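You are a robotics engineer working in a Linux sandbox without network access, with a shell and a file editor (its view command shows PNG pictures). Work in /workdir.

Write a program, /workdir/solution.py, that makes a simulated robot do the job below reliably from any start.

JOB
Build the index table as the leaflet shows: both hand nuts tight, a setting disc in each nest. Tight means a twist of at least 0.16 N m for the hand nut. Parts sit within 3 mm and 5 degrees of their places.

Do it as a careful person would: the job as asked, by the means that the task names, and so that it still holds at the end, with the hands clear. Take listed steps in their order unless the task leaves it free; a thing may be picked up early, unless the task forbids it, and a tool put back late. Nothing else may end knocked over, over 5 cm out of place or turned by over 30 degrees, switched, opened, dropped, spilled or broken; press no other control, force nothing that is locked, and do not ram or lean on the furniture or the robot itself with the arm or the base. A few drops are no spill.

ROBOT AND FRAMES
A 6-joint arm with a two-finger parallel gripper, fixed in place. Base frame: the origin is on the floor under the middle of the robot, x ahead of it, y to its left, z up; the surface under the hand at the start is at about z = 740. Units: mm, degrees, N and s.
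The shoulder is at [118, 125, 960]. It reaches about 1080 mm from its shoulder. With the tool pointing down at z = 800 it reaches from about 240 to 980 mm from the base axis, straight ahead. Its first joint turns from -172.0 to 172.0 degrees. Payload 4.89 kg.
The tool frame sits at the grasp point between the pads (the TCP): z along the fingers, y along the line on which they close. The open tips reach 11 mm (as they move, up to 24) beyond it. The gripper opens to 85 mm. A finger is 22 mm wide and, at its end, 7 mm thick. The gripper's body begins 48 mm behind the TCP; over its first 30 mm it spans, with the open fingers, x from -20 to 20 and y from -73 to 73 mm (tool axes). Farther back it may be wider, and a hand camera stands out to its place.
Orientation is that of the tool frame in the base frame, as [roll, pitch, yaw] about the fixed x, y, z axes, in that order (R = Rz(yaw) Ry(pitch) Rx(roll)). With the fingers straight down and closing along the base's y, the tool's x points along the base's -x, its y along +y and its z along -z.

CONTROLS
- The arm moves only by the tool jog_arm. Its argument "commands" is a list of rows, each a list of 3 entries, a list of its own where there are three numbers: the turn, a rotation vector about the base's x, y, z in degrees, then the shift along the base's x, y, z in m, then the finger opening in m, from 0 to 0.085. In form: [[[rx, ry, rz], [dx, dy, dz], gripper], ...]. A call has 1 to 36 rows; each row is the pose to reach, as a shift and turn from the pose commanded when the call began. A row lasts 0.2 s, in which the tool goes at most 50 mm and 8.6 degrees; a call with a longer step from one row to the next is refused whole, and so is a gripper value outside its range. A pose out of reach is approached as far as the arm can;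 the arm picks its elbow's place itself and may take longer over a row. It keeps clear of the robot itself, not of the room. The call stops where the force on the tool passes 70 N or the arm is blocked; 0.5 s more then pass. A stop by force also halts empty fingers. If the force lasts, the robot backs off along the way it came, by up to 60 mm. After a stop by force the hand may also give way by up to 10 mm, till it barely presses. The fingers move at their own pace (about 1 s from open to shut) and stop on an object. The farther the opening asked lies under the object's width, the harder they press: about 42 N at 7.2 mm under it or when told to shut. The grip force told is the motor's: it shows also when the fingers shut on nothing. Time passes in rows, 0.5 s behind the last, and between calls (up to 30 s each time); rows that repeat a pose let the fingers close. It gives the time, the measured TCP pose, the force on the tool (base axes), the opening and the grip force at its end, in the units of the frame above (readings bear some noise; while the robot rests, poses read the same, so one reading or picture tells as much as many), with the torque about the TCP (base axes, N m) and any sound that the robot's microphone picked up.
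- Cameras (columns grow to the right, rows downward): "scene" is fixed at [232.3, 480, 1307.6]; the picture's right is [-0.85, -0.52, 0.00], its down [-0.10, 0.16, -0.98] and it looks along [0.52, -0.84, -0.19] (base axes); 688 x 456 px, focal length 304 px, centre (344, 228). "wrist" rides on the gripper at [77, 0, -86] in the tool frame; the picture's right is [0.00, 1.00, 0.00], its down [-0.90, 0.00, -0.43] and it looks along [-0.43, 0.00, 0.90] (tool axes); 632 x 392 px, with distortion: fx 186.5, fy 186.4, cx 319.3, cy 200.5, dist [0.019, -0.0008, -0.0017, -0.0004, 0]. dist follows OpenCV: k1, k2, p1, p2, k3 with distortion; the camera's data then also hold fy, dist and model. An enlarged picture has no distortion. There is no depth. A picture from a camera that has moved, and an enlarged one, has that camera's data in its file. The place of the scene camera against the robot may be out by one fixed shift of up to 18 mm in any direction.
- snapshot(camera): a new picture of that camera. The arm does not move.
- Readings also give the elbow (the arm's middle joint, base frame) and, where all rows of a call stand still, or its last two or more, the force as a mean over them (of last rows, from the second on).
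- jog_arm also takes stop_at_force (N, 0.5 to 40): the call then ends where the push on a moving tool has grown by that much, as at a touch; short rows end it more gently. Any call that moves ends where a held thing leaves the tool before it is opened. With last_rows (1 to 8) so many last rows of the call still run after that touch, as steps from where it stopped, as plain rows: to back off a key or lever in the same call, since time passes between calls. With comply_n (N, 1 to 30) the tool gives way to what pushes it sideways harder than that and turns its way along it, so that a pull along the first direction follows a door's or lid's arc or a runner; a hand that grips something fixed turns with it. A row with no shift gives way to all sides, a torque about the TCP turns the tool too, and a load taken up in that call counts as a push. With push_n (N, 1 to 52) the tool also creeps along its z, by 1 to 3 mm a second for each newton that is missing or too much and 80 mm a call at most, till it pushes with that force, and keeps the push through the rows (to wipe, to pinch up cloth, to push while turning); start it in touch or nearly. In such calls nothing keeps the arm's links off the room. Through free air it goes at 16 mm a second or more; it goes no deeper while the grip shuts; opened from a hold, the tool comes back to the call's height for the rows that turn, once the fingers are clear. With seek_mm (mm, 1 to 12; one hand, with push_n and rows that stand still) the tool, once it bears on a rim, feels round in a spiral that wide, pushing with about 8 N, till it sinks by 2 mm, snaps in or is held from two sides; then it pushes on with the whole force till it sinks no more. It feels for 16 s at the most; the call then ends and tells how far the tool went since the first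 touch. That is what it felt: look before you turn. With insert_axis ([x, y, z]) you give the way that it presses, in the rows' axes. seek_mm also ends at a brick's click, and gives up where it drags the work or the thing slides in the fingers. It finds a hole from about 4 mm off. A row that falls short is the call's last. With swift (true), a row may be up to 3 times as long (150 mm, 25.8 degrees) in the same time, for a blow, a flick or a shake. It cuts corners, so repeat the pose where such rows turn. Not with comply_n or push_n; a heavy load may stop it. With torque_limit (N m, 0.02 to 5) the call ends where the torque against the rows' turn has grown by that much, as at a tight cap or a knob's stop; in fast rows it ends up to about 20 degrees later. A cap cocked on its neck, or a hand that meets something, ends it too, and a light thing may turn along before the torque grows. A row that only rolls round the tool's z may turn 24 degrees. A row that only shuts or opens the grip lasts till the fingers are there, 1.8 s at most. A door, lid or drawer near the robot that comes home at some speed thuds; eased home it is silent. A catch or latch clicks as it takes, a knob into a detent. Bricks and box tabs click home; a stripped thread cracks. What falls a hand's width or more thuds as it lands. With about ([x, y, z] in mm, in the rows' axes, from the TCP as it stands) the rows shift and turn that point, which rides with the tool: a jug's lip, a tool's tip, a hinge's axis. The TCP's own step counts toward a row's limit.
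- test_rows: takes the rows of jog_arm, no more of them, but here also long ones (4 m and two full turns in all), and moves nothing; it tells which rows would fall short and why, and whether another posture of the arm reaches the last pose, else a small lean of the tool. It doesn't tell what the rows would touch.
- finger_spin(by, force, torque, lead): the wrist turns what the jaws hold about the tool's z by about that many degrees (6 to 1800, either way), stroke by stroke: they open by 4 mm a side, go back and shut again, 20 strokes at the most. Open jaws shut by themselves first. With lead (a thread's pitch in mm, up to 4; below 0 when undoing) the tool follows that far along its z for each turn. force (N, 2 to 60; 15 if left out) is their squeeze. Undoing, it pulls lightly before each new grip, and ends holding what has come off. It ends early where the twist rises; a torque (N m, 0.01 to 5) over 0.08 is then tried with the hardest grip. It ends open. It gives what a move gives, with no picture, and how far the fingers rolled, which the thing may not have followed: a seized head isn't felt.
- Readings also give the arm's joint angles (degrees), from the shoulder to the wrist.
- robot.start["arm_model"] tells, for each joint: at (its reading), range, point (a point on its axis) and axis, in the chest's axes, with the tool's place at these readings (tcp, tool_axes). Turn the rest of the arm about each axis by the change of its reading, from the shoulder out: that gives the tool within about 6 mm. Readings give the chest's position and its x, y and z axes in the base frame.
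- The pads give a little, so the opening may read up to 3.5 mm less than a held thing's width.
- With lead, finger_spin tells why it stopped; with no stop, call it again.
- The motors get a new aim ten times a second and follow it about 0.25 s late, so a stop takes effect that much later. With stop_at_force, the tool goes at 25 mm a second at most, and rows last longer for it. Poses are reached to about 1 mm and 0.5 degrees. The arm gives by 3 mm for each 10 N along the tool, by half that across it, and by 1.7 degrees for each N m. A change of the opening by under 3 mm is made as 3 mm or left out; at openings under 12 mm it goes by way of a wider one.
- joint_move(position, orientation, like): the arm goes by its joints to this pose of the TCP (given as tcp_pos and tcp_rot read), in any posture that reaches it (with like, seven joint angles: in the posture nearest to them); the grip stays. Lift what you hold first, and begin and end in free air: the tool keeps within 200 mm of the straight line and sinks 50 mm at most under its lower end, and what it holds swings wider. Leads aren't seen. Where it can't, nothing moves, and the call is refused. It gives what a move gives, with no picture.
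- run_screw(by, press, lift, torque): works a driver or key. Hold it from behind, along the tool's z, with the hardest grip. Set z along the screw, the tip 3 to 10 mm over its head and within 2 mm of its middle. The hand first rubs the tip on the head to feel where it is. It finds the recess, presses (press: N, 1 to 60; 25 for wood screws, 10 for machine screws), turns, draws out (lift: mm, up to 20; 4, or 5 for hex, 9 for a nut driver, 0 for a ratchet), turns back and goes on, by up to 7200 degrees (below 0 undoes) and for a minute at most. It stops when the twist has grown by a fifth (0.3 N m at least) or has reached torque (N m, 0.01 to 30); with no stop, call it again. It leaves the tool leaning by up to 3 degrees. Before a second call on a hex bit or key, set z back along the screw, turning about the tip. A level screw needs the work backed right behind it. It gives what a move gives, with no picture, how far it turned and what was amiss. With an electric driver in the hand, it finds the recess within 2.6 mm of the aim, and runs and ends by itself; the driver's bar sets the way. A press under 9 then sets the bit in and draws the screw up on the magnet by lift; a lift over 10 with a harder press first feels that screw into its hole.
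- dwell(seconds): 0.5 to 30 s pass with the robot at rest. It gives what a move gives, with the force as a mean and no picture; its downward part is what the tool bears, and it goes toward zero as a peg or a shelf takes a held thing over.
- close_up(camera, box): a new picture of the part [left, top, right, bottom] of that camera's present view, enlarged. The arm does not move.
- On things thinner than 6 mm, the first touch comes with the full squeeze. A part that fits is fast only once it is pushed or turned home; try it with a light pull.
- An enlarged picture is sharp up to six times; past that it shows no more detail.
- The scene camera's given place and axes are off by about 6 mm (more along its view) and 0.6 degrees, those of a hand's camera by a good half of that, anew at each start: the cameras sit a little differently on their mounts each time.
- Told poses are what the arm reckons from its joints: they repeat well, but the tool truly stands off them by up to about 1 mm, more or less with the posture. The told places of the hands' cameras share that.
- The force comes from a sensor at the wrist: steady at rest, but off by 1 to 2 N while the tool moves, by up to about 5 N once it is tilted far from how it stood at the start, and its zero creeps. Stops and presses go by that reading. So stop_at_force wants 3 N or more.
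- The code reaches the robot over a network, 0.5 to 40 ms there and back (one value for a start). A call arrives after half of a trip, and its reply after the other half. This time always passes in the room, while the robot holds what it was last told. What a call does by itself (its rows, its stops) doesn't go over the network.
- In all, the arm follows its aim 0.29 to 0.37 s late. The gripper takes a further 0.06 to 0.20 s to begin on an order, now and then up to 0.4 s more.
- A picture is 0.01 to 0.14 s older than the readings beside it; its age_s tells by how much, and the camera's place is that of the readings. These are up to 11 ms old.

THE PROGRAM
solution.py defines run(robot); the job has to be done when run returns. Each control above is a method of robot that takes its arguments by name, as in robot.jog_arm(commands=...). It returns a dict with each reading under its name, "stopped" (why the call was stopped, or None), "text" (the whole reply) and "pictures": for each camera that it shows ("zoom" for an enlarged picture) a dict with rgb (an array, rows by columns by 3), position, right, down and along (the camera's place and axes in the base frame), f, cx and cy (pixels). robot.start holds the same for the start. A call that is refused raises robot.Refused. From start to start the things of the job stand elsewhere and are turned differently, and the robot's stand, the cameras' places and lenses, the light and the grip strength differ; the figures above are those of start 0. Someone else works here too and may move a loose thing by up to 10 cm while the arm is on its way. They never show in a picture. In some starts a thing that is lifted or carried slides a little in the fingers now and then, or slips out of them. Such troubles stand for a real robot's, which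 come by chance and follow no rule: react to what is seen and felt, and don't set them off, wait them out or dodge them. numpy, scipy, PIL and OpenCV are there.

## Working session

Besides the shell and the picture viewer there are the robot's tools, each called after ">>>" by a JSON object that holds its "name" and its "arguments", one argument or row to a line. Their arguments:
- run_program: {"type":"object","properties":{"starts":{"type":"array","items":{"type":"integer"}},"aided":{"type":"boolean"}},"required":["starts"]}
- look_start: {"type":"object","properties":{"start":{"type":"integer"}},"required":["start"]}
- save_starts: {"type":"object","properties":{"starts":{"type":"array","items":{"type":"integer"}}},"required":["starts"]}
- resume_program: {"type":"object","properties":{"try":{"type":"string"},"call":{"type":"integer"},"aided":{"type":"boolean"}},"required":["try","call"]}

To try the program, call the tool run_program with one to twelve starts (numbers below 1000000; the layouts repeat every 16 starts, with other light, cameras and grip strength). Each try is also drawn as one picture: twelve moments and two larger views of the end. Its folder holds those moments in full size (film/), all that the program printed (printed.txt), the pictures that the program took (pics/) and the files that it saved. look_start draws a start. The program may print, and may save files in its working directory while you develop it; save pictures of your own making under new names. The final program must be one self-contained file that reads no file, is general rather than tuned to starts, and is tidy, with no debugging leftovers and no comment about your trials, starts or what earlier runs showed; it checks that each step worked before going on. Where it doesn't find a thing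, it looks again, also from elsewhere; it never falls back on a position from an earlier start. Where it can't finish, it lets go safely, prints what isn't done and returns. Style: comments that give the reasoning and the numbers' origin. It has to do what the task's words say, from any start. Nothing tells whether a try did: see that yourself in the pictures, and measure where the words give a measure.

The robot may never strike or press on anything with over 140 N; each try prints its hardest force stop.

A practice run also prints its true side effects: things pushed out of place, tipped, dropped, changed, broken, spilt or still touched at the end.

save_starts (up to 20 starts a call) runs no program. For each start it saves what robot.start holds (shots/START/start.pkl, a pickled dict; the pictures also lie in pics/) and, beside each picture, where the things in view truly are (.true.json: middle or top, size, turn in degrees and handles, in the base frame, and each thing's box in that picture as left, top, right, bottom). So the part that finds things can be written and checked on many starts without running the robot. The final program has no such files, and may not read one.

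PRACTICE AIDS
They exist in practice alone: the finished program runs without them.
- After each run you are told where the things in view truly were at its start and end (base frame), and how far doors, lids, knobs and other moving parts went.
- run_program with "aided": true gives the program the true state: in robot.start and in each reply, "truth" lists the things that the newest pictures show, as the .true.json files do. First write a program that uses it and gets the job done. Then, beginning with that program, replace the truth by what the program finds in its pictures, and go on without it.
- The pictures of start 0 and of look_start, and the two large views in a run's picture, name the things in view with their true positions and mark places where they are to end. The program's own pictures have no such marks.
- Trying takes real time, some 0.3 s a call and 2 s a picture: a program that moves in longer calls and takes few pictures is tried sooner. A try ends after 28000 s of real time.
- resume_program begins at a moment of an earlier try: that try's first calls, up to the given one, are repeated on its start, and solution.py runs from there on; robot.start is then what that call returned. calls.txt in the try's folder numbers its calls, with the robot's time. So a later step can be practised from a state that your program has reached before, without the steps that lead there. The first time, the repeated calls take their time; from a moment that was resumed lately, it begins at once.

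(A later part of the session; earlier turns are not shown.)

```bash
cd /workdir; sed -n 331,620p src/e_job.py; cat src/z_dev.py; cat dev/x_drop.py
```

```text
            arm.send([arm.hand] * 3, push_n=6, seek_mm=5)
            gap = self.held().pose[2] - seat[2]
        raise Setback(f"the {self.grip.thing.kind.name} didn't go on")

    def rock_home(self, seat, yaw, gap, step):
        """Tries yaws to either side until a wheel drops past the lock disc or over the square."""
        arm, off = self.arm, 0
        for k in (0, 1, -1, 2, -2, 3, -3, 4, -4):
            if gap < 3:
                break
            off = k * step
            arm.move(arm.hand.moved(2 * UP)._replace(yaw=yaw + off), rest=0)
            gap = self.lower(seat[2])
        if gap >= 3:
            raise Setback(f"the {self.grip.thing.kind.name} didn't go home")
        if off:
            arm.roll(-off, 0.4, torque_limit=0.15)

    def key_pulley(self, seat, gap):
        """The pulley's square socket can't be seen, so it is turned under a light push until it drops."""
        arm, rocks = self.arm, 0
        way = 1 if arm.hand.posture()[2] > 0 else -1
        for _ in range(32):
            if gap < 2.5:
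                return
            arm.roll(7.5 * way, 1.3, push_n=4)
            before, gap = gap, self.held().pose[2] - seat[2]
            # On the square's lead-in the pulley takes the driver along, so there it is rocked instead.
            rocks = 4 if gap < before - 1.2 else max(0, rocks - 1)
            if rocks:
                way = -way
            if abs(arm.hand.posture()[2]) > 160:
                way = 1 if arm.hand.posture()[2] > 0 else -1
        raise Setback("the pulley didn't drop onto its square")

    def driver_error(self):
        """How far the driver's pin points beside the stripe, or None if it isn't seen."""
        bench, driver = self.bench, self.built(DRIVER)
        view, solids = self.arm.look_at(driver.at(np.array([15, 0, 15])), 80), bench.solids(but=driver)
        pose, _ = locate(view, DRIVER, driver.pose, 0, None, solids)
        pose, share = fit([view], DRIVER, pose, [1, 1, 2, 3, 1, 1], (1.5, 1, 0.6, 0.6), solids)
        if share < FOUND:
            return None
        driver.pose[3] = pose[3]
        return wrap(pose[3] - bench.bed.pose[3])

    def aim_driver(self):
        """Turns the driver by the held pulley; the square's play swallows the first two or three degrees.
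        One grip is good for 25 degrees, after which a finger would meet the dial."""
        arm, turned = self.arm, 0.0
        for _ in range(7):
            self.held()
            error, twist = self.driver_error() or 0.0, arm.hand.posture()[2]
            angle = np.clip(-error, max(twist - 168, -25 - turned), min(twist + 168, 25 - turned))
            if abs(angle) < 1.2:
                return
            arm.follow([arm.hand.moved(yaw=angle)], turn_step=3)
            turned += angle

    def true_driver(self):
        """The driver turns freely on its post, so a nut or a finger may have dragged it off the stripe."""
        arm, bench, pulley = self.arm, self.bench, self.built(PULLEY)
        foot = pulley.pose[:3].copy()
        grip = planned_grip(pulley, pulley.pose[3], 0)
        yaw, _ = self.placing(grip, level(foot, bench.bed.pose[3]), bench.cloud(but=pulley))
        for attempt in range(10):
            try:
                arm.opening = jaws(PULLEY, 16)
                bench.travel(grip.hand_at(foot + (60 + 10 * (attempt % 4)) * UP, yaw))
                error = self.driver_error()
                if error is not None and abs(error) < 2.2:
                    return
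                if error is not None:
                    self.reach_for(grip.hand_at(foot, yaw))
                    self.grasp(PULLEY.width)
                    self.grip = grip
                    self.aim_driver()
            except Setback as setback:
                print(f"turning the driver: {setback}")
            self.grip, pulley.pose = None, level(foot)
            arm.set_opening(jaws(PULLEY, 12))
        print("The driver's pin wasn't seen to point to the stripe.")

    def tighten(self, seat):
        """Runs the nut down in strokes of whole lobes, so that each new grip finds the lobes as they were."""
        arm, zero, axis = self.arm, 0.02, self.arm.hand.tcp[:2]
        arm.holding = None
        for _ in range(16):
            # A torque stop comes a row late, so the last turns are slow.
            speed = 23 if self.held().pose[2] - seat[2] > 3 else 11.5
            ran = arm.roll(-45 * ((165 - arm.hand.posture()[2]) // 45), speed, push_n=4, torque_limit=0.1)
            if not ran and self.pull_tight(zero):
                if self.held().pose[2] - seat[2] > 4:
                    raise GiveUp("the nut binds before it is home")
                return
            height = max(arm.tcp[2], seat[2] + self.grip.offset[2])
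            arm.set_opening(jaws(NUT, 13))
            arm.roll(45 * ((165 + arm.hand.posture()[2]) // 45), 23)
            arm.move(arm.hand._replace(tcp=np.r_[axis, height]), rest=0)
            zero += (arm.reading["wrist_torque"][2] - zero) / 3
            arm.set_opening(0.0)
            if abs(arm.width - NUT.width) > 3.5:
                raise Setback("the nut came off its post")
        raise Setback("the nut doesn't get tight")

    def pull_tight(self, zero):
        """Turns on in small steps, as far as the wrist goes, until two readings in a row show the twist."""
        arm, last = self.arm, 0.0
        for _ in range(20):
            if arm.hand.posture()[2] > 169:
                break
            arm.follow([arm.hand.moved(yaw=-1.5 if last > TIGHT else -3)], rest=2)
            twist = arm.reading["wrist_torque"][2] - zero
            if min(twist, last) > TIGHT:
                return True
            last = twist
        return False

    def viewpoint(self, kind, seat):
        """Over a seat, and clear of the posts."""
        return np.r_[seat[:2], max(seat[2] + kind.height + HOVER, self.bench.table + STAR_POST[2] + 40)]

    def inspect(self, thing, seat):
        """Looks at a part that has been let go of; it has to lie on its seat."""
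        arm, bench, kind = self.arm, self.bench, thing.kind
        arm.move(arm.hand.moved((self.viewpoint(kind, seat) - arm.hand.tcp) * UP), step=25, rest=0)
        arm.opening = 85.0
        arm.follow([arm.hand], rest=2)
        thing.pose = seat.copy()
        view, solids = self.look_at(thing, 10), bench.solids(but=thing)
        pose, share = locate(view, kind, seat, 5, None if kind is NUT else np.arange(-12, 13, 1.5), solids)
        pose, share = max((pose, share), refine([view], kind, pose, solids), key=lambda f: f[1])
        if share < FOUND or not sits(kind, pose, seat):
            raise Setback(f"the {kind.name} doesn't sit right")
        thing.pose[3] = pose[3]

    def recheck(self):
        """Looks again at the parts that nothing holds down, as a fall or a finger may have dislodged one.
        Returns whether all are in place; if one isn't, its step counts as not done."""
        bench = self.bench
        for step, thing in self.done.items():
            seat = step.seat()
            if step.kind in (DRIVER, NUT) or any(apart(t.pose, seat) < 8 and t.pose[2] > seat[2] + 3 for t in bench.things()):
                continue
            try:
                bench.travel(bench.vantage(facing(self.viewpoint(step.kind, seat), 0)))
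                self.inspect(thing, seat)
            except Setback as setback:
                print(f"{step.name}, seen again: {setback}")
                bench.built.remove(self.done.pop(step))
                return False
        return True

    def put_on(self, thing, step):
        """Takes an upright part to its seat."""
        kind = step.kind
        if kind is NUT and apart(thing.pose, step.seat()) < 3:       # it may have caught its thread
            self.pick(thing, step.seat())
        else:
            self.take(thing, step)
            if self.grip.lean > 5:       # from afar, a part is first brought to where it can be gripped upright
                self.set_down()
                self.pick(thing, step.seat())
            yaw, _ = self.placing(self.grip, step.seat(), self.bench.cloud(but=thing))
            self.carry(step.seat()[:3] + (step.entry + 14) * UP, yaw)
            self.check_work()
            self.check_grip()
            seat = step.seat()
            if kind.period > 45:
                yaw += wrap(seat[3] - self.grip.spin - yaw, kind.period)
            # The palm would meet the post before a bush is down, so the bush slides the last few mm.
            rest = max(0.0, step.entry + 5 - PALM - self.grip.offset[2])
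            gap = self.thread_on(seat, step.entry, yaw, rest)
            if kind is PULLEY:
                self.key_pulley(seat, gap)
                self.aim_driver()
            elif kind in (STAR, DIAL):
                self.rock_home(seat, yaw, gap, 0.8 if kind is STAR else 1.5)
            elif kind is not NUT and gap > rest + 3:
                raise Setback(f"the {kind.name} stuck on the way down")
        if kind is NUT:
            self.tighten(step.seat())
        self.release()
        self.inspect(thing, step.seat())

    def let_go(self, step):
        """After a setback: a held part goes back onto the table; empty fingers open and rise."""
        if self.arm.holding and self.withdraw(step):
            self.set_down()
        else:
            if self.grip:
                self.held()
            self.grip = None
            self.arm.set_opening(max(self.arm.width, jaws(step.kind, 14)))
        self.bench.rise()

    def do(self, step):
        """One step, with a fresh look round after each setback.  It is put off if an earlier one has come undone."""
        bench, kind = self.bench, step.kind
        self.shunned, thing, trouble = [], None, None
        for _ in range(12):
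            try:
                if trouble:
                    self.let_go(step)
                disturbed = trouble or bench.missing(kind)
                if disturbed:
                    bench.look_again(kind, thing.pose if thing else step.seat(), step.seat())
                # What lies on the bed is in the way of the others, so it comes first.
                thing = min((t for t in bench.loose if t.kind.name == kind.name), default=None,
                            key=lambda t: apart(t.pose, bench.bed.pose) - 1000 * (t.pose[2] > bench.table + 3))
                if not thing:
                    raise GiveUp(f"no {kind.name} was found")
                if thing.kind is kind and kind is not NUT and sits(kind, thing.pose, step.seat()):
                    thing.pose = np.r_[step.seat()[:3], thing.pose[3], 0, 0]
                else:
                    self.put_right(thing, step)
                    if disturbed and not self.recheck():
                        return
                    self.put_on(thing, step)
                bench.loose.remove(thing)
                bench.built.append(thing)
                self.done[step] = thing
                return
            except Setback as setback:
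                trouble = str(setback)
                print(f"{step.name}: {trouble}")
        raise GiveUp(trouble)

    def steps(self):
        bed = self.bench.bed

        def on_post(name, kind, post, height):
            return Step(name, kind, lambda: level(bed.at(np.r_[post[:2], height]), bed.pose[3]), post[2] - height)

        def on_peg(kind, k, height, entry):
            place = PEG_CIRCLE * heading(CORNERS[k]) + height * UP
            return Step(f"{kind.name} {k + 1}", kind, lambda: level(self.built(DIAL).at(place)), entry)

        # Each seat's height is the sum of what lies under it; the nuts bear on the posts' shoulders.
        return [on_post("tall bush", TALL_BUSH, STAR_POST, 17), on_post("short bush", SHORT_BUSH, DRIVER_POST, 17),
                on_post("driver wheel", DRIVER, DRIVER_POST, 27), on_post("star wheel", STAR, STAR_POST, 33),
                on_post("toothed pulley", PULLEY, DRIVER_POST, 58), on_post("hand nut on the driver post", NUT, DRIVER_POST, 78.5),
                on_post("dial plate", DIAL, STAR_POST, 57), on_post("hand nut on the star post", NUT, STAR_POST, 83.5),
                *[on_peg(NEST, k, 8, 8) for k in range(4)], *[on_peg(DISC, k, 19.7, 4.3) for k in range(4)]]

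    def give_up(self, step):
        """Leaves the hand empty and clear.  A part that can't be taken to a free spot is lowered till it bears."""
        try:
            self.let_go(step)
        except (Setback, GiveUp):
            if self.arm.holding:
                self.arm.feel(self.arm.hand.moved(-150 * UP), 5)
            self.arm.set_opening(jaws(step.kind, 14))
            self.bench.rise()

    def build(self):
        self.bench.begin()
        steps, reason = self.steps(), "parts keep coming off"
        for _ in range(2 * len(steps)):
            step = next(step for step in steps if step not in self.done)
            try:
                self.do(step)
            except GiveUp as trouble:
                reason = trouble
                break
            if step in self.done and (step.kind is NUT or step is steps[-1]):
                self.true_driver()
            if len(self.done) == len(steps) and self.recheck():
                self.bench.rise()
                print("All steps are done.")
                return
        print(f"Not done ({reason}):", ", ".join(step.name for step in steps if step not in self.done))
        self.give_up(step)


def sits(kind, pose, seat):
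    """Whether a measured pose is that of the seat, to half of what the task allows."""
    turned = abs(wrap(pose[3] - seat[3], kind.period)) if kind.period > 45 else 0
    return apart(pose, seat) < 1.8 and abs(pose[2] - seat[2]) < 2 and tilt(pose) < 3 and turned < (15 if kind is DRIVER else 3.5)


def run(robot):
    try:
        Job(robot).build()
    except (GiveUp, Setback) as reason:
        print("Not done:", reason)


# ---- development logging
import pickle as _pk, sys as _sys, traceback as _tb
np.set_printoptions(precision=2, suppress=True, linewidth=200)
_LOG = open('dev.txt', 'w', buffering=1); _V = []; _N = [0]
def _log(*a): print(*a, file=_LOG)
_print = print
def print(*a, **k):
    _print(*a, **k)
    if 'file' not in k: _print('>>>', *a, file=_LOG)
def _who():
    f = _sys._getframe(2); n = []
    while f and len(n) < 2:
        if f.f_code.co_name not in ('follow', 'move', 'feel', 'look_at', 'enlarge', '_send', '_enl', '_loc', '<lambda>', 'locate', '<genexpr>', 'roll'): n.append(f.f_code.co_name)
        f = f.f_back
    return '<'.join(n)
_s0 = Arm.send
def _send(self, hands, **o):
    _N[0] += 1
    try: return _s0(self, hands, **o)
    finally:
        r = self.reading; h = hands[-1]
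        _log('#%d t=%.1f %s n=%d p=%s y=%.1f l=%.1f e=%s r=%s F=%s T=%s w=%.1f %s %s' % (_N[0], r['time_s'], _who(), len(hands), np.round(self.tcp, 1), wrap(h.yaw), h.lean, np.round(self.tcp - h.tcp, 1), np.round(turn_of(self.axes @ h.axes.T), 1), r['contact_force'], r['wrist_torque'], r['gripper_width'], (r['stopped'] or '')[8:60], [l[:80] for l in r['text'].split('\n') if any(w in l.lower() for w in ('sound', 'heard', 'thud', 'click', 'crack'))] or ''))
Arm.send = _send
_e0 = Arm.enlarge
def _enl(self, box):
    _N[0] += 1; v = _e0(self, box); v.n = _N[0]; _V.append((_N[0], _who(), v.tcp, v.tool, v.opening, self.mount.copy())); _log('#%d picture %s' % (_N[0], _who())); return v
Arm.enlarge = _enl
_f0 = fit; _F = []; _H = []
def fit(views, kind, pose, spread, windows, solids=()):
    x, q = _f0(views, kind, pose, spread, windows, solids)
    c = _sys._getframe(1).f_code.co_name
    if c == 'identify': _H.append((q, kind, x.copy()))
    elif c not in ('locate', 'find_bed', 'refine'):
        _log('   fit', c, kind.name, 'q=%.2f' % q, 'x', x, 'd', x - pose); _F.append((getattr(views[-1], 'n', 0), kind.name, np.array(pose), x.copy(), q, list(solids)))
    return x, q
_l0 = locate
def locate(view, kind, pose, reach, yaws=None, solids=()):
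    x, q = _l0(view, kind, pose, reach, yaws, solids)
    c = _sys._getframe(1).f_code.co_name
    if c != 'take_stock' and reach != 10:
        _log('   locate', c, kind.name, 'q=%.2f' % q, 'x', x, 'd', (x - pose)[:4]); _F.append((view.n, kind.name, np.array(pose), x.copy(), q, list(solids)))
    return x, q
_rf0 = refine
def refine(views, kind, pose, solids=()):
    x, q = _rf0(views, kind, pose, solids); c = _sys._getframe(1).f_code.co_name
    if c != '<genexpr>': _log('   refine', c, kind.name, 'q=%.2f' % q, 'x', x, 'd', x - pose)
    return x, q
_t0 = Bench.take_stock
def _ts(self, views):
    _t0(self, views); _log('   stock missing', [k.name for k in PARTS if self.missing(k)], [(t.kind.name, *np.round(t.pose[:2]).tolist()) for t in self.loose], 'strays', [np.round(s[:2]).tolist() for s in self.strays])
    cv2.imwrite('map%d.png' % _N[0], np.dstack([np.uint8(self.bare) * 200, np.uint8(np.clip(self.room, 0, 255)), np.uint8(self.room < 0) * 255]))
Bench.take_stock = _ts
def _way(k): return 'up' if not k.turned else 'flipped' if k.turned.turned else 'side'
_h0 = Bench.identify; _I = []
def _hunt(self, views, kind, middle, seat, tt):
    _H.clear(); s, t = _h0(self, views, kind, middle, seat, tt)
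    _I.append(([v.n for v in views], kind.name, middle, seat, tt, self.table, self.bed.pose.copy(), [(t.kind.name, t.pose.copy()) for t in self.built + self.loose]))
    _log('>>> hunt #%d at' % views[0].n, np.round(middle[:2]), 'best %.2f' % s, *((_way(t.kind), np.round(t.pose - level(self.table * UP))) if t else ()))
    return s, t
Bench.identify = _hunt
_r0 = run
def run(robot):
    try: _r0(robot)
    finally: _pk.dump((_V, _F), open('views.pkl', 'wb')); _pk.dump(_I, open('hunts.pkl', 'wb'))

# ---- fault injection: lets a part go on its way to its seat
_RNG = [None]; _DROP = [None]; _DONE = set()
_p0 = Job.put_on
def _put(self, thing, step):
    if _RNG[0] is None: _RNG[0] = np.random.default_rng(int(self.arm.wide.rgb.sum()))
    _DROP[0] = None
    if step.name not in _DONE and _RNG[0].random() < _P.get(step.kind.name, 0.3): _DROP[0] = (step.seat(), _RNG[0].uniform(0, 120))
    _DONE.add(step.name)
    try: _p0(self, thing, step)
    finally: _DROP[0] = None
Job.put_on = _put
_s1 = Arm.send
def _send(self, hands, **o):
    if _DROP[0] and self.holding and _who() == 'travel<carry' and apart(hands[-1].tcp, _DROP[0][0]) < 8:
        seat, d = _DROP[0]; _DROP[0] = None
        k = next((k for k, h in enumerate(hands) if apart(h.tcp, seat) < d + 40), len(hands) - 1)
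        hands = (hands + hands[-1:] * 3)[:min(36, k + 4)]
        real = self.robot.jog_arm; w = min(85, self.holding + 14) / 1000; self.holding = None
        class R:
            Refused = self.robot.Refused
            def jog_arm(s, commands, **o): return real(commands=[[a, b, w if i >= k else c] for i, (a, b, c) in enumerate(commands)], **o)
        robot, self.robot = self.robot, R()
        try: _s1(self, hands, **o)
        finally: self.robot = robot
        raise Setback('injected drop at %d mm' % d)
    return _s1(self, hands, **o)
Arm.send = _send
_P = {'tall bush': .35, 'short bush': .35, 'driver wheel': .2, 'star wheel': .2, 'toothed pulley': .35, 'hand nut': .3, 'dial plate': .2, 'disc nest': .2, 'setting disc': .2}
```

```bash
cd /workdir; for s in 18 22 20 38; do echo == $s; awk '/^#/{n=$1} /^>>>/{print n, $0}' runs/034_start$s/dev.txt | cut -c1-170; done; cat dev/lg.sh dev/last.py dev/t10.py dev/t14.py dev/rv.py
```

```text
== 18
#103 >>> toothed pulley: the toothed pulley isn't where it was
#129 >>> injected driver turn
#144 >>> hand nut on the driver post: injected drop at 66 mm
#161 >>> hunt #156 at [ 480. -517.] best 0.32 side [ 356. -507.    8.  219.    0.    0.]
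#169 >>> hunt #164 at [ 439. -496.] best 0.32 side [ 503. -474.   43.  350.    0.    0.]
#296 >>> hand nut on the star post: the hand nut isn't where it was
#300 >>> hand nut on the star post: the arm was stopped on its way
#319 >>> hunt #314 at [  368. -1000.] best 0.38 side [  299. -1096.     1.   190.     0.     0.]
#327 >>> hunt #322 at [ 514. -422.] best 0.46 side [ 445. -563.   16.   84.    0.    0.]
#340 >>> hand nut on the star post: the hand nut lies out of reach
#360 >>> hunt #355 at [  353. -1033.] best 0.37 side [  298. -1097.    -1.   186.     0.     0.]
#368 >>> hunt #363 at [ 514. -422.] best 0.44 side [ 445. -562.   17.   84.    0.    0.]
#381 >>> hand nut on the star post: the hand nut lies out of reach
#401 >>> hunt #396 at [  363. -1016.] best 0.34 side [  298. -1095.     1.   191.     0.     0.]
#409 >>> hunt #404 at [ 514. -422.] best 0.43 side [ 446. -561.   18.   84.    0.    0.]
#425 >>> hunt #420 at [ 368. -566.] best 0.43 side [ 411. -588.   11.  227.    0.    0.]
#433 >>> hunt #428 at [ 581. -355.] best 0.24 up [ 530. -319.   23.   41.    0.    0.]
#449 >>> hunt #444 at [ 538. -525.] best 0.25 side [ 614. -623.    1.  119.    0.    0.]
#457 >>> hunt #452 at [ 411. -397.] best 0.37 side [ 342. -473.   -1.  126.    0.    0.]
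#457 >>> Not done (no hand nut was found): hand nut on the star post, disc nest 1, disc nest 2, disc nest 3, disc nest 4, setting disc 1, setting disc 2, setting disc 3, 
== 22
#93 >>> injected driver turn
#108 >>> hand nut on the driver post: injected drop at 104 mm
#128 >>> hand nut on the driver post: the hand nut isn't where it was
#255 >>> hand nut on the star post: the hand nut lies out of reach
#272 >>> hunt #267 at [  400. -1044.] best 0.43 side [  350. -1123.     2.     5.     0.     0.]
#280 >>> hunt #275 at [ 542. -460.] best 0.42 side [ 578. -554.    4.   99.    0.    0.]
#288 >>> hunt #283 at [ 428. -392.] best 0.55 up [ 435. -385.    5.   35.   41.  -26.]
#294 >>> hand nut on the star post: the fingers met something on the way down
#312 >>> hunt #307 at [ 436. -385.] best 0.66 up [ 435. -385.    5.   35.   41.  -25.]
#318 >>> hand nut on the star post: the fingers met something on the way down
#337 >>> hunt #332 at [ 435. -385.] best 0.64 up [ 435. -385.    5.   -9.   41.  -26.]
#343 >>> hand nut on the star post: the fingers met something on the way down
#361 >>> hunt #356 at [ 436. -385.] best 0.59 up [ 435. -385.    5.   -9.   41.  -26.]
#369 >>> hunt #364 at [ 542. -460.] best 0.38 side [ 564. -558.   -4.  122.    0.    0.]
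#375 >>> hand nut on the star post: the fingers met something on the way down
#394 >>> hunt #389 at [ 436. -385.] best 0.67 up [ 435. -385.    6.   35.   41.  -25.]
#400 >>> hand nut on the star post: the fingers met something on the way down
#418 >>> hunt #413 at [ 435. -385.] best 0.64 up [ 435. -385.    5.   -9.   41.  -26.]
#424 >>> hand nut on the star post: the fingers met something on the way down
#443 >>> hunt #438 at [ 435. -385.] best 0.71 up [ 435. -385.    5.   35.   42.  -25.]
#449 >>> hand nut on the star post: the fingers met something on the way down
#467 >>> hunt #462 at [ 436. -385.] best 0.65 up [ 435. -385.    6.   36.   42.  -25.]
#473 >>> hand nut on the star post: the fingers met something on the way down
#491 >>> hunt #486 at [ 435. -385.] best 0.68 up [ 435. -385.    6.   -9.   41.  -26.]
#497 >>> hand nut on the star post: the fingers met something on the way down
#515 >>> hunt #510 at [ 435. -385.] best 0.66 up [ 435. -385.    6.   36.   42.  -25.]
#521 >>> hand nut on the star post: the fingers met something on the way down
#540 >>> hunt #535 at [ 435. -385.] best 0.68 up [ 435. -385.    5.   35.   41.  -25.]
#546 >>> hand nut on the star post: the fingers met something on the way down
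#546 >>> Not done (the fingers met something on the way down): hand nut on the star post, disc nest 1, disc nest 2, disc nest 3, disc nest 4, setting disc 1, setting disc
== 20
#59 >>> driver wheel: injected drop at 111 mm
#79 >>> driver wheel: the driver wheel isn't where it was
#97 >>> hunt #92 at [ 317. -553.] best -1.57 up [ 237. -442.   10.   28.    0.    0.]
#105 >>> hunt #100 at [ 470. -553.] best -0.44 up [ 575. -610.   61.  218.    0.    0.]
#113 >>> hunt #108 at [715. -35.] best -0.95 up [719. -30.  16. 296.  -6.   2.]
#129 >>> hunt #124 at [ 404. -627.] best -0.97 up [ 430. -674.   70.   69.    0.    0.]
#137 >>> hunt #132 at [ 603. -403.] best -0.12 up [ 471. -554.   22.   32.   -2.   -2.]
#145 >>> hunt #140 at [ 787. -142.] best -0.85 up [ 786. -151.    4.  215.    0.    0.]
#153 >>> hunt #148 at [ 940. -416.] best -0.76 up [ 928. -365.   14.   19.    0.    0.]
#161 >>> hunt #156 at [716. -35.] best -0.97 up [715. -45.   6. 293.   0.   0.]
#177 >>> hunt #172 at [ 436. -455.] best -0.54 up [ 470. -553.   39.  255.    0.    0.]
#185 >>> hunt #180 at [ 571. -575.] best -0.76 up [ 471. -552.   39.  275.   -0.   -0.]
#193 >>> hunt #188 at [715. -35.] best -0.87 up [716. -45.   8. 289.   0.   0.]
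#193 >>> Not done (no driver wheel was found): driver wheel, star wheel, toothed pulley, hand nut on the driver post, dial plate, hand nut on the star post, disc nest 1, 
== 38
#52 >>> driver wheel: the driver wheel isn't where it was
#93 >>> star wheel: injected drop at 98 mm
#110 >>> star wheel: the star wheel isn't where it was
#127 >>> hunt #122 at [ 439. -675.] best -0.08 up [ 398. -615.   95.   84.    0.    0.]
#135 >>> hunt #130 at [ 391. -636.] best -0.03 up [ 401. -614.   75.   83.    0.    0.]
#143 >>> hunt #138 at [ 492. -640.] best -0.84 up [ 538. -462.   54.   37.    0.    0.]
#151 >>> hunt #146 at [ 381. -721.] best -0.03 up [ 387. -630.   97.   71.    0.    0.]
#159 >>> hunt #154 at [ 542. -460.] best -0.53 up [ 667. -369.   24.   50.    0.    0.]
#175 >>> hunt #170 at [ 492. -647.] best -5.54 up [ 465. -532.   46.   43.    0.    0.]
#183 >>> hunt #178 at [ 387. -639.] best -0.03 up [ 397. -611.   78.   82.    0.    0.]
#191 >>> hunt #186 at [ 491. -721.] best -0.62 up [ 536. -691.   81.   43.    0.    0.]
#199 >>> hunt #194 at [ 611. -395.] best -0.59 up [ 542. -460.   51.   29.    0.    0.]
#215 >>> hunt #210 at [ 392. -638.] best -0.05 up [ 398. -612.   75.   81.    0.    0.]
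#223 >>> hunt #218 at [ 493. -638.] best -0.90 up [ 542. -459.   51.   46.    0.    0.]
#231 >>> hunt #226 at [ 563. -563.] best -0.84 up [ 542. -460.   51.   43.   -2.    0.]
#239 >>> hunt #234 at [ 440. -431.] best -0.61 up [ 431. -356.   -0.   45.    0.    0.]
#239 >>> Not done (no star wheel was found): star wheel, toothed pulley, hand nut on the driver post, dial plate, hand nut on the star post, disc nest 1, disc nest 2, dis
#!/bin/bash
# lg.sh run from to : compact log between call numbers
awk -v a=$2 -v b=$3 '/^#/{n=substr($1,2)+0} n>=a&&n<=b' /workdir/runs/$1/dev.txt | grep -v " picture \|travel<overview" | sed -E 's/ r=\[[^]]*\]//; s/ +/ /g; s/in row ([0-9]+): the ([a-z]+).*/STOP\1 \2/; s/ l=-?0\.[0-9]//; s/ t=[0-9.]+//' | cut -c1-${4:-150}
# last.py out run:n[:x,y,z] ... : crops of pictures round a point
from rv import *
out=[]
for a in sys.argv[1:]:
    run,n,*p=a.split(':'); L,V,F=views(run)
    ns=[v[0] for v in V]; n=ns[int(n)] if int(n)<0 else int(n); v=L[n]
    im=np.ascontiguousarray(v.rgb[:,:,::-1]); h,w=im.shape[:2]
    if p:
        x=np.array(eval(p[0]),float); u=v.project(x); r=int(max(30,55*v.scale(x)))
        im=cv2.getRectSubPix(im,(2*r,2*r),tuple(map(float,u)))
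    else: im=im[:,w//2-h//2:w//2+h//2]
    im=cv2.resize(im,(310,310),interpolation=cv2.INTER_CUBIC); cv2.putText(im,'%s #%d'%(run[-2:],n),(3,14),0,0.5,(255,0,255)); out.append(im)
while len(out)%5: out.append(out[0]*0)
cv2.imwrite('/tmp/m.png',np.vstack([np.hstack(out[k:k+5]) for k in range(0,len(out),5)]))
from rv import *
import sol
def way(k): return 'up' if not k.turned else 'flipped' if k.turned.turned else 'side'
def hunts(run):
    L,V,F=views(run); out=[]
    for ns,kn,mid,seat,tt,tz,bed,things in pickle.load(open('/workdir/runs/%s/hunts.pkl'%run,'rb')):
        b=Bench.__new__(Bench); b.bed=Thing(BED,bed); b.table=tz; b.built=[]; b.refuted=[]; b.loose=[Thing(KINDS[n],p) for n,p in things]
        out.append((ns,b,L,KINDS[kn],mid,seat,tt))
    return out
if __name__=='__main__':
    ims=[]
    for run,n0,true in (('028_start33',432,(747,-444)),('028_start37',345,(325,-835))):
        ns,b,L,kind,mid,seat,tt=[h for h in hunts(run) if h[0][0]==n0][0]; vs=[L[n] for n in ns]; k=kind.on_side; tz=b.table; res=[]
        for yaw in np.arange(0,360,10):
            sh=grid(10,1.25); sc=sum(v.match(*Thing(k,level([*true,tz],yaw)).edges(),sh,2.5,()) for v in vs); res.append((sc.max(),yaw,sh[sc.argmax()]))
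        res.sort(key=lambda r:-r[0]); print(res[:4]); s,yaw,sh=res[0]
        x,q=fit(vs,k,level(np.r_[true,tz]+sh,yaw),[5,5,5,5,0,0],(3,3,2,2,1.2,.8,.5,.35,.35)); print(q,x,[colour_miss(v,Thing(k,x),tt) for v in vs])
        print([(way(w),g[:4]) for w,g in b.fallen_guesses(vs,k,mid,tt) if apart(g,np.array(true))<15])
        for v in vs:
            u=v.project(x[:3]+[0,0,16]); r=int(28*v.scale(x[:3])); im=cv2.resize(cv2.getRectSubPix(np.ascontiguousarray(v.rgb[:,:,::-1]),(2*r,2*r),tuple(map(float,u))),(260,260),interpolation=cv2.INTER_CUBIC)
            for p in (v.project(Thing(k,x).edges()[0])-u)*130/r+130: cv2.circle(im,tuple(int(c) for c in p),1,(0,255,0),-1)
            ims.append(im)
    cv2.imwrite('/tmp/m.png',np.hstack(ims))
from t10 import *
import time,re
for run in sys.argv[1:]:
    run,*only=run.split(':')
    txt=open('/workdir/runs/%s/dev.txt'%run).read()
    for ns,b,L,kind,mid,seat,tt in hunts(run):
        if only and str(ns[0]) not in only: continue
        head=txt[:txt.index('>>> hunt #%d '%ns[0])]; old=txt[len(head):].split('\n')[0][9:]
        b.strays=[np.r_[s,0] for s in eval(re.findall(r'strays (.*)',head)[-1])]
        mp=max((int(f.split('map')[-1][:-4]),f) for f in glob.glob('/workdir/runs/%s/map*.png'%run) if int(f.split('map')[-1][:-4])<ns[0])[1]
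        im=cv2.imread(mp); hull=np.zeros(im.shape[:2],np.uint8); cv2.fillConvexPoly(hull,cv2.convexHull(cv2.findNonZero(im[...,0].copy())),1); b.ground=(hull>0)&(im[...,2]==0)
        t0=time.time(); s,t=b.identify([L[n] for n in ns],kind,mid,seat,tt)
        print(run[-2:],kind.name,re.sub(' +',' ',old),'| %.2f'%s,way(t.kind),(t.pose-level(b.table*UP)).round(),'mid',t.middle.round(),'%.0fs'%(time.time()-t0),flush=True)
"""Load views of a run."""
import pickle, json, glob, sys, numpy as np, cv2
sys.path.insert(0,'/workdir/dev')
from sol import *
np.set_printoptions(precision=2, suppress=True, linewidth=200)
def views(run):
    d='/workdir/runs/'+run
    V,F=pickle.load(open(d+'/views.pkl','rb'))
    files=sorted(glob.glob(d+'/pics/*_zoom.png'),key=lambda f:int(f.split('/')[-1].split('_')[0]))
    assert len(files)==len(V),(len(files),len(V))
    class L(dict):
        def __missing__(s,n):
            k=[v[0] for v in V].index(n); f=files[k]; j=json.load(open(f[:-3]+'json'))
            j['rgb']=cv2.imread(f)[:,:,::-1].copy()
            s[n]=View(j,*V[k][2:5],np.r_[V[k][5],0,0][:8]); s[n].who=V[k][1]; return s[n]
    return L(),V,F
KINDS={k.name:k for k in (*PARTS,BED)}
def draw(v,things,solids=(),col=(0,255,0)):
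    im=np.ascontiguousarray(v.rgb[:,:,::-1]).copy()
    for t in things:
        p,_=t.edges(); s=v.sees(p,[*solids,*t.solids()])
        for u in v.project(p[s]): cv2.circle(im,(int(round(u[0]*8)),int(round(u[1]*8))),10,col,-1,cv2.LINE_AA,3)
    return im
```

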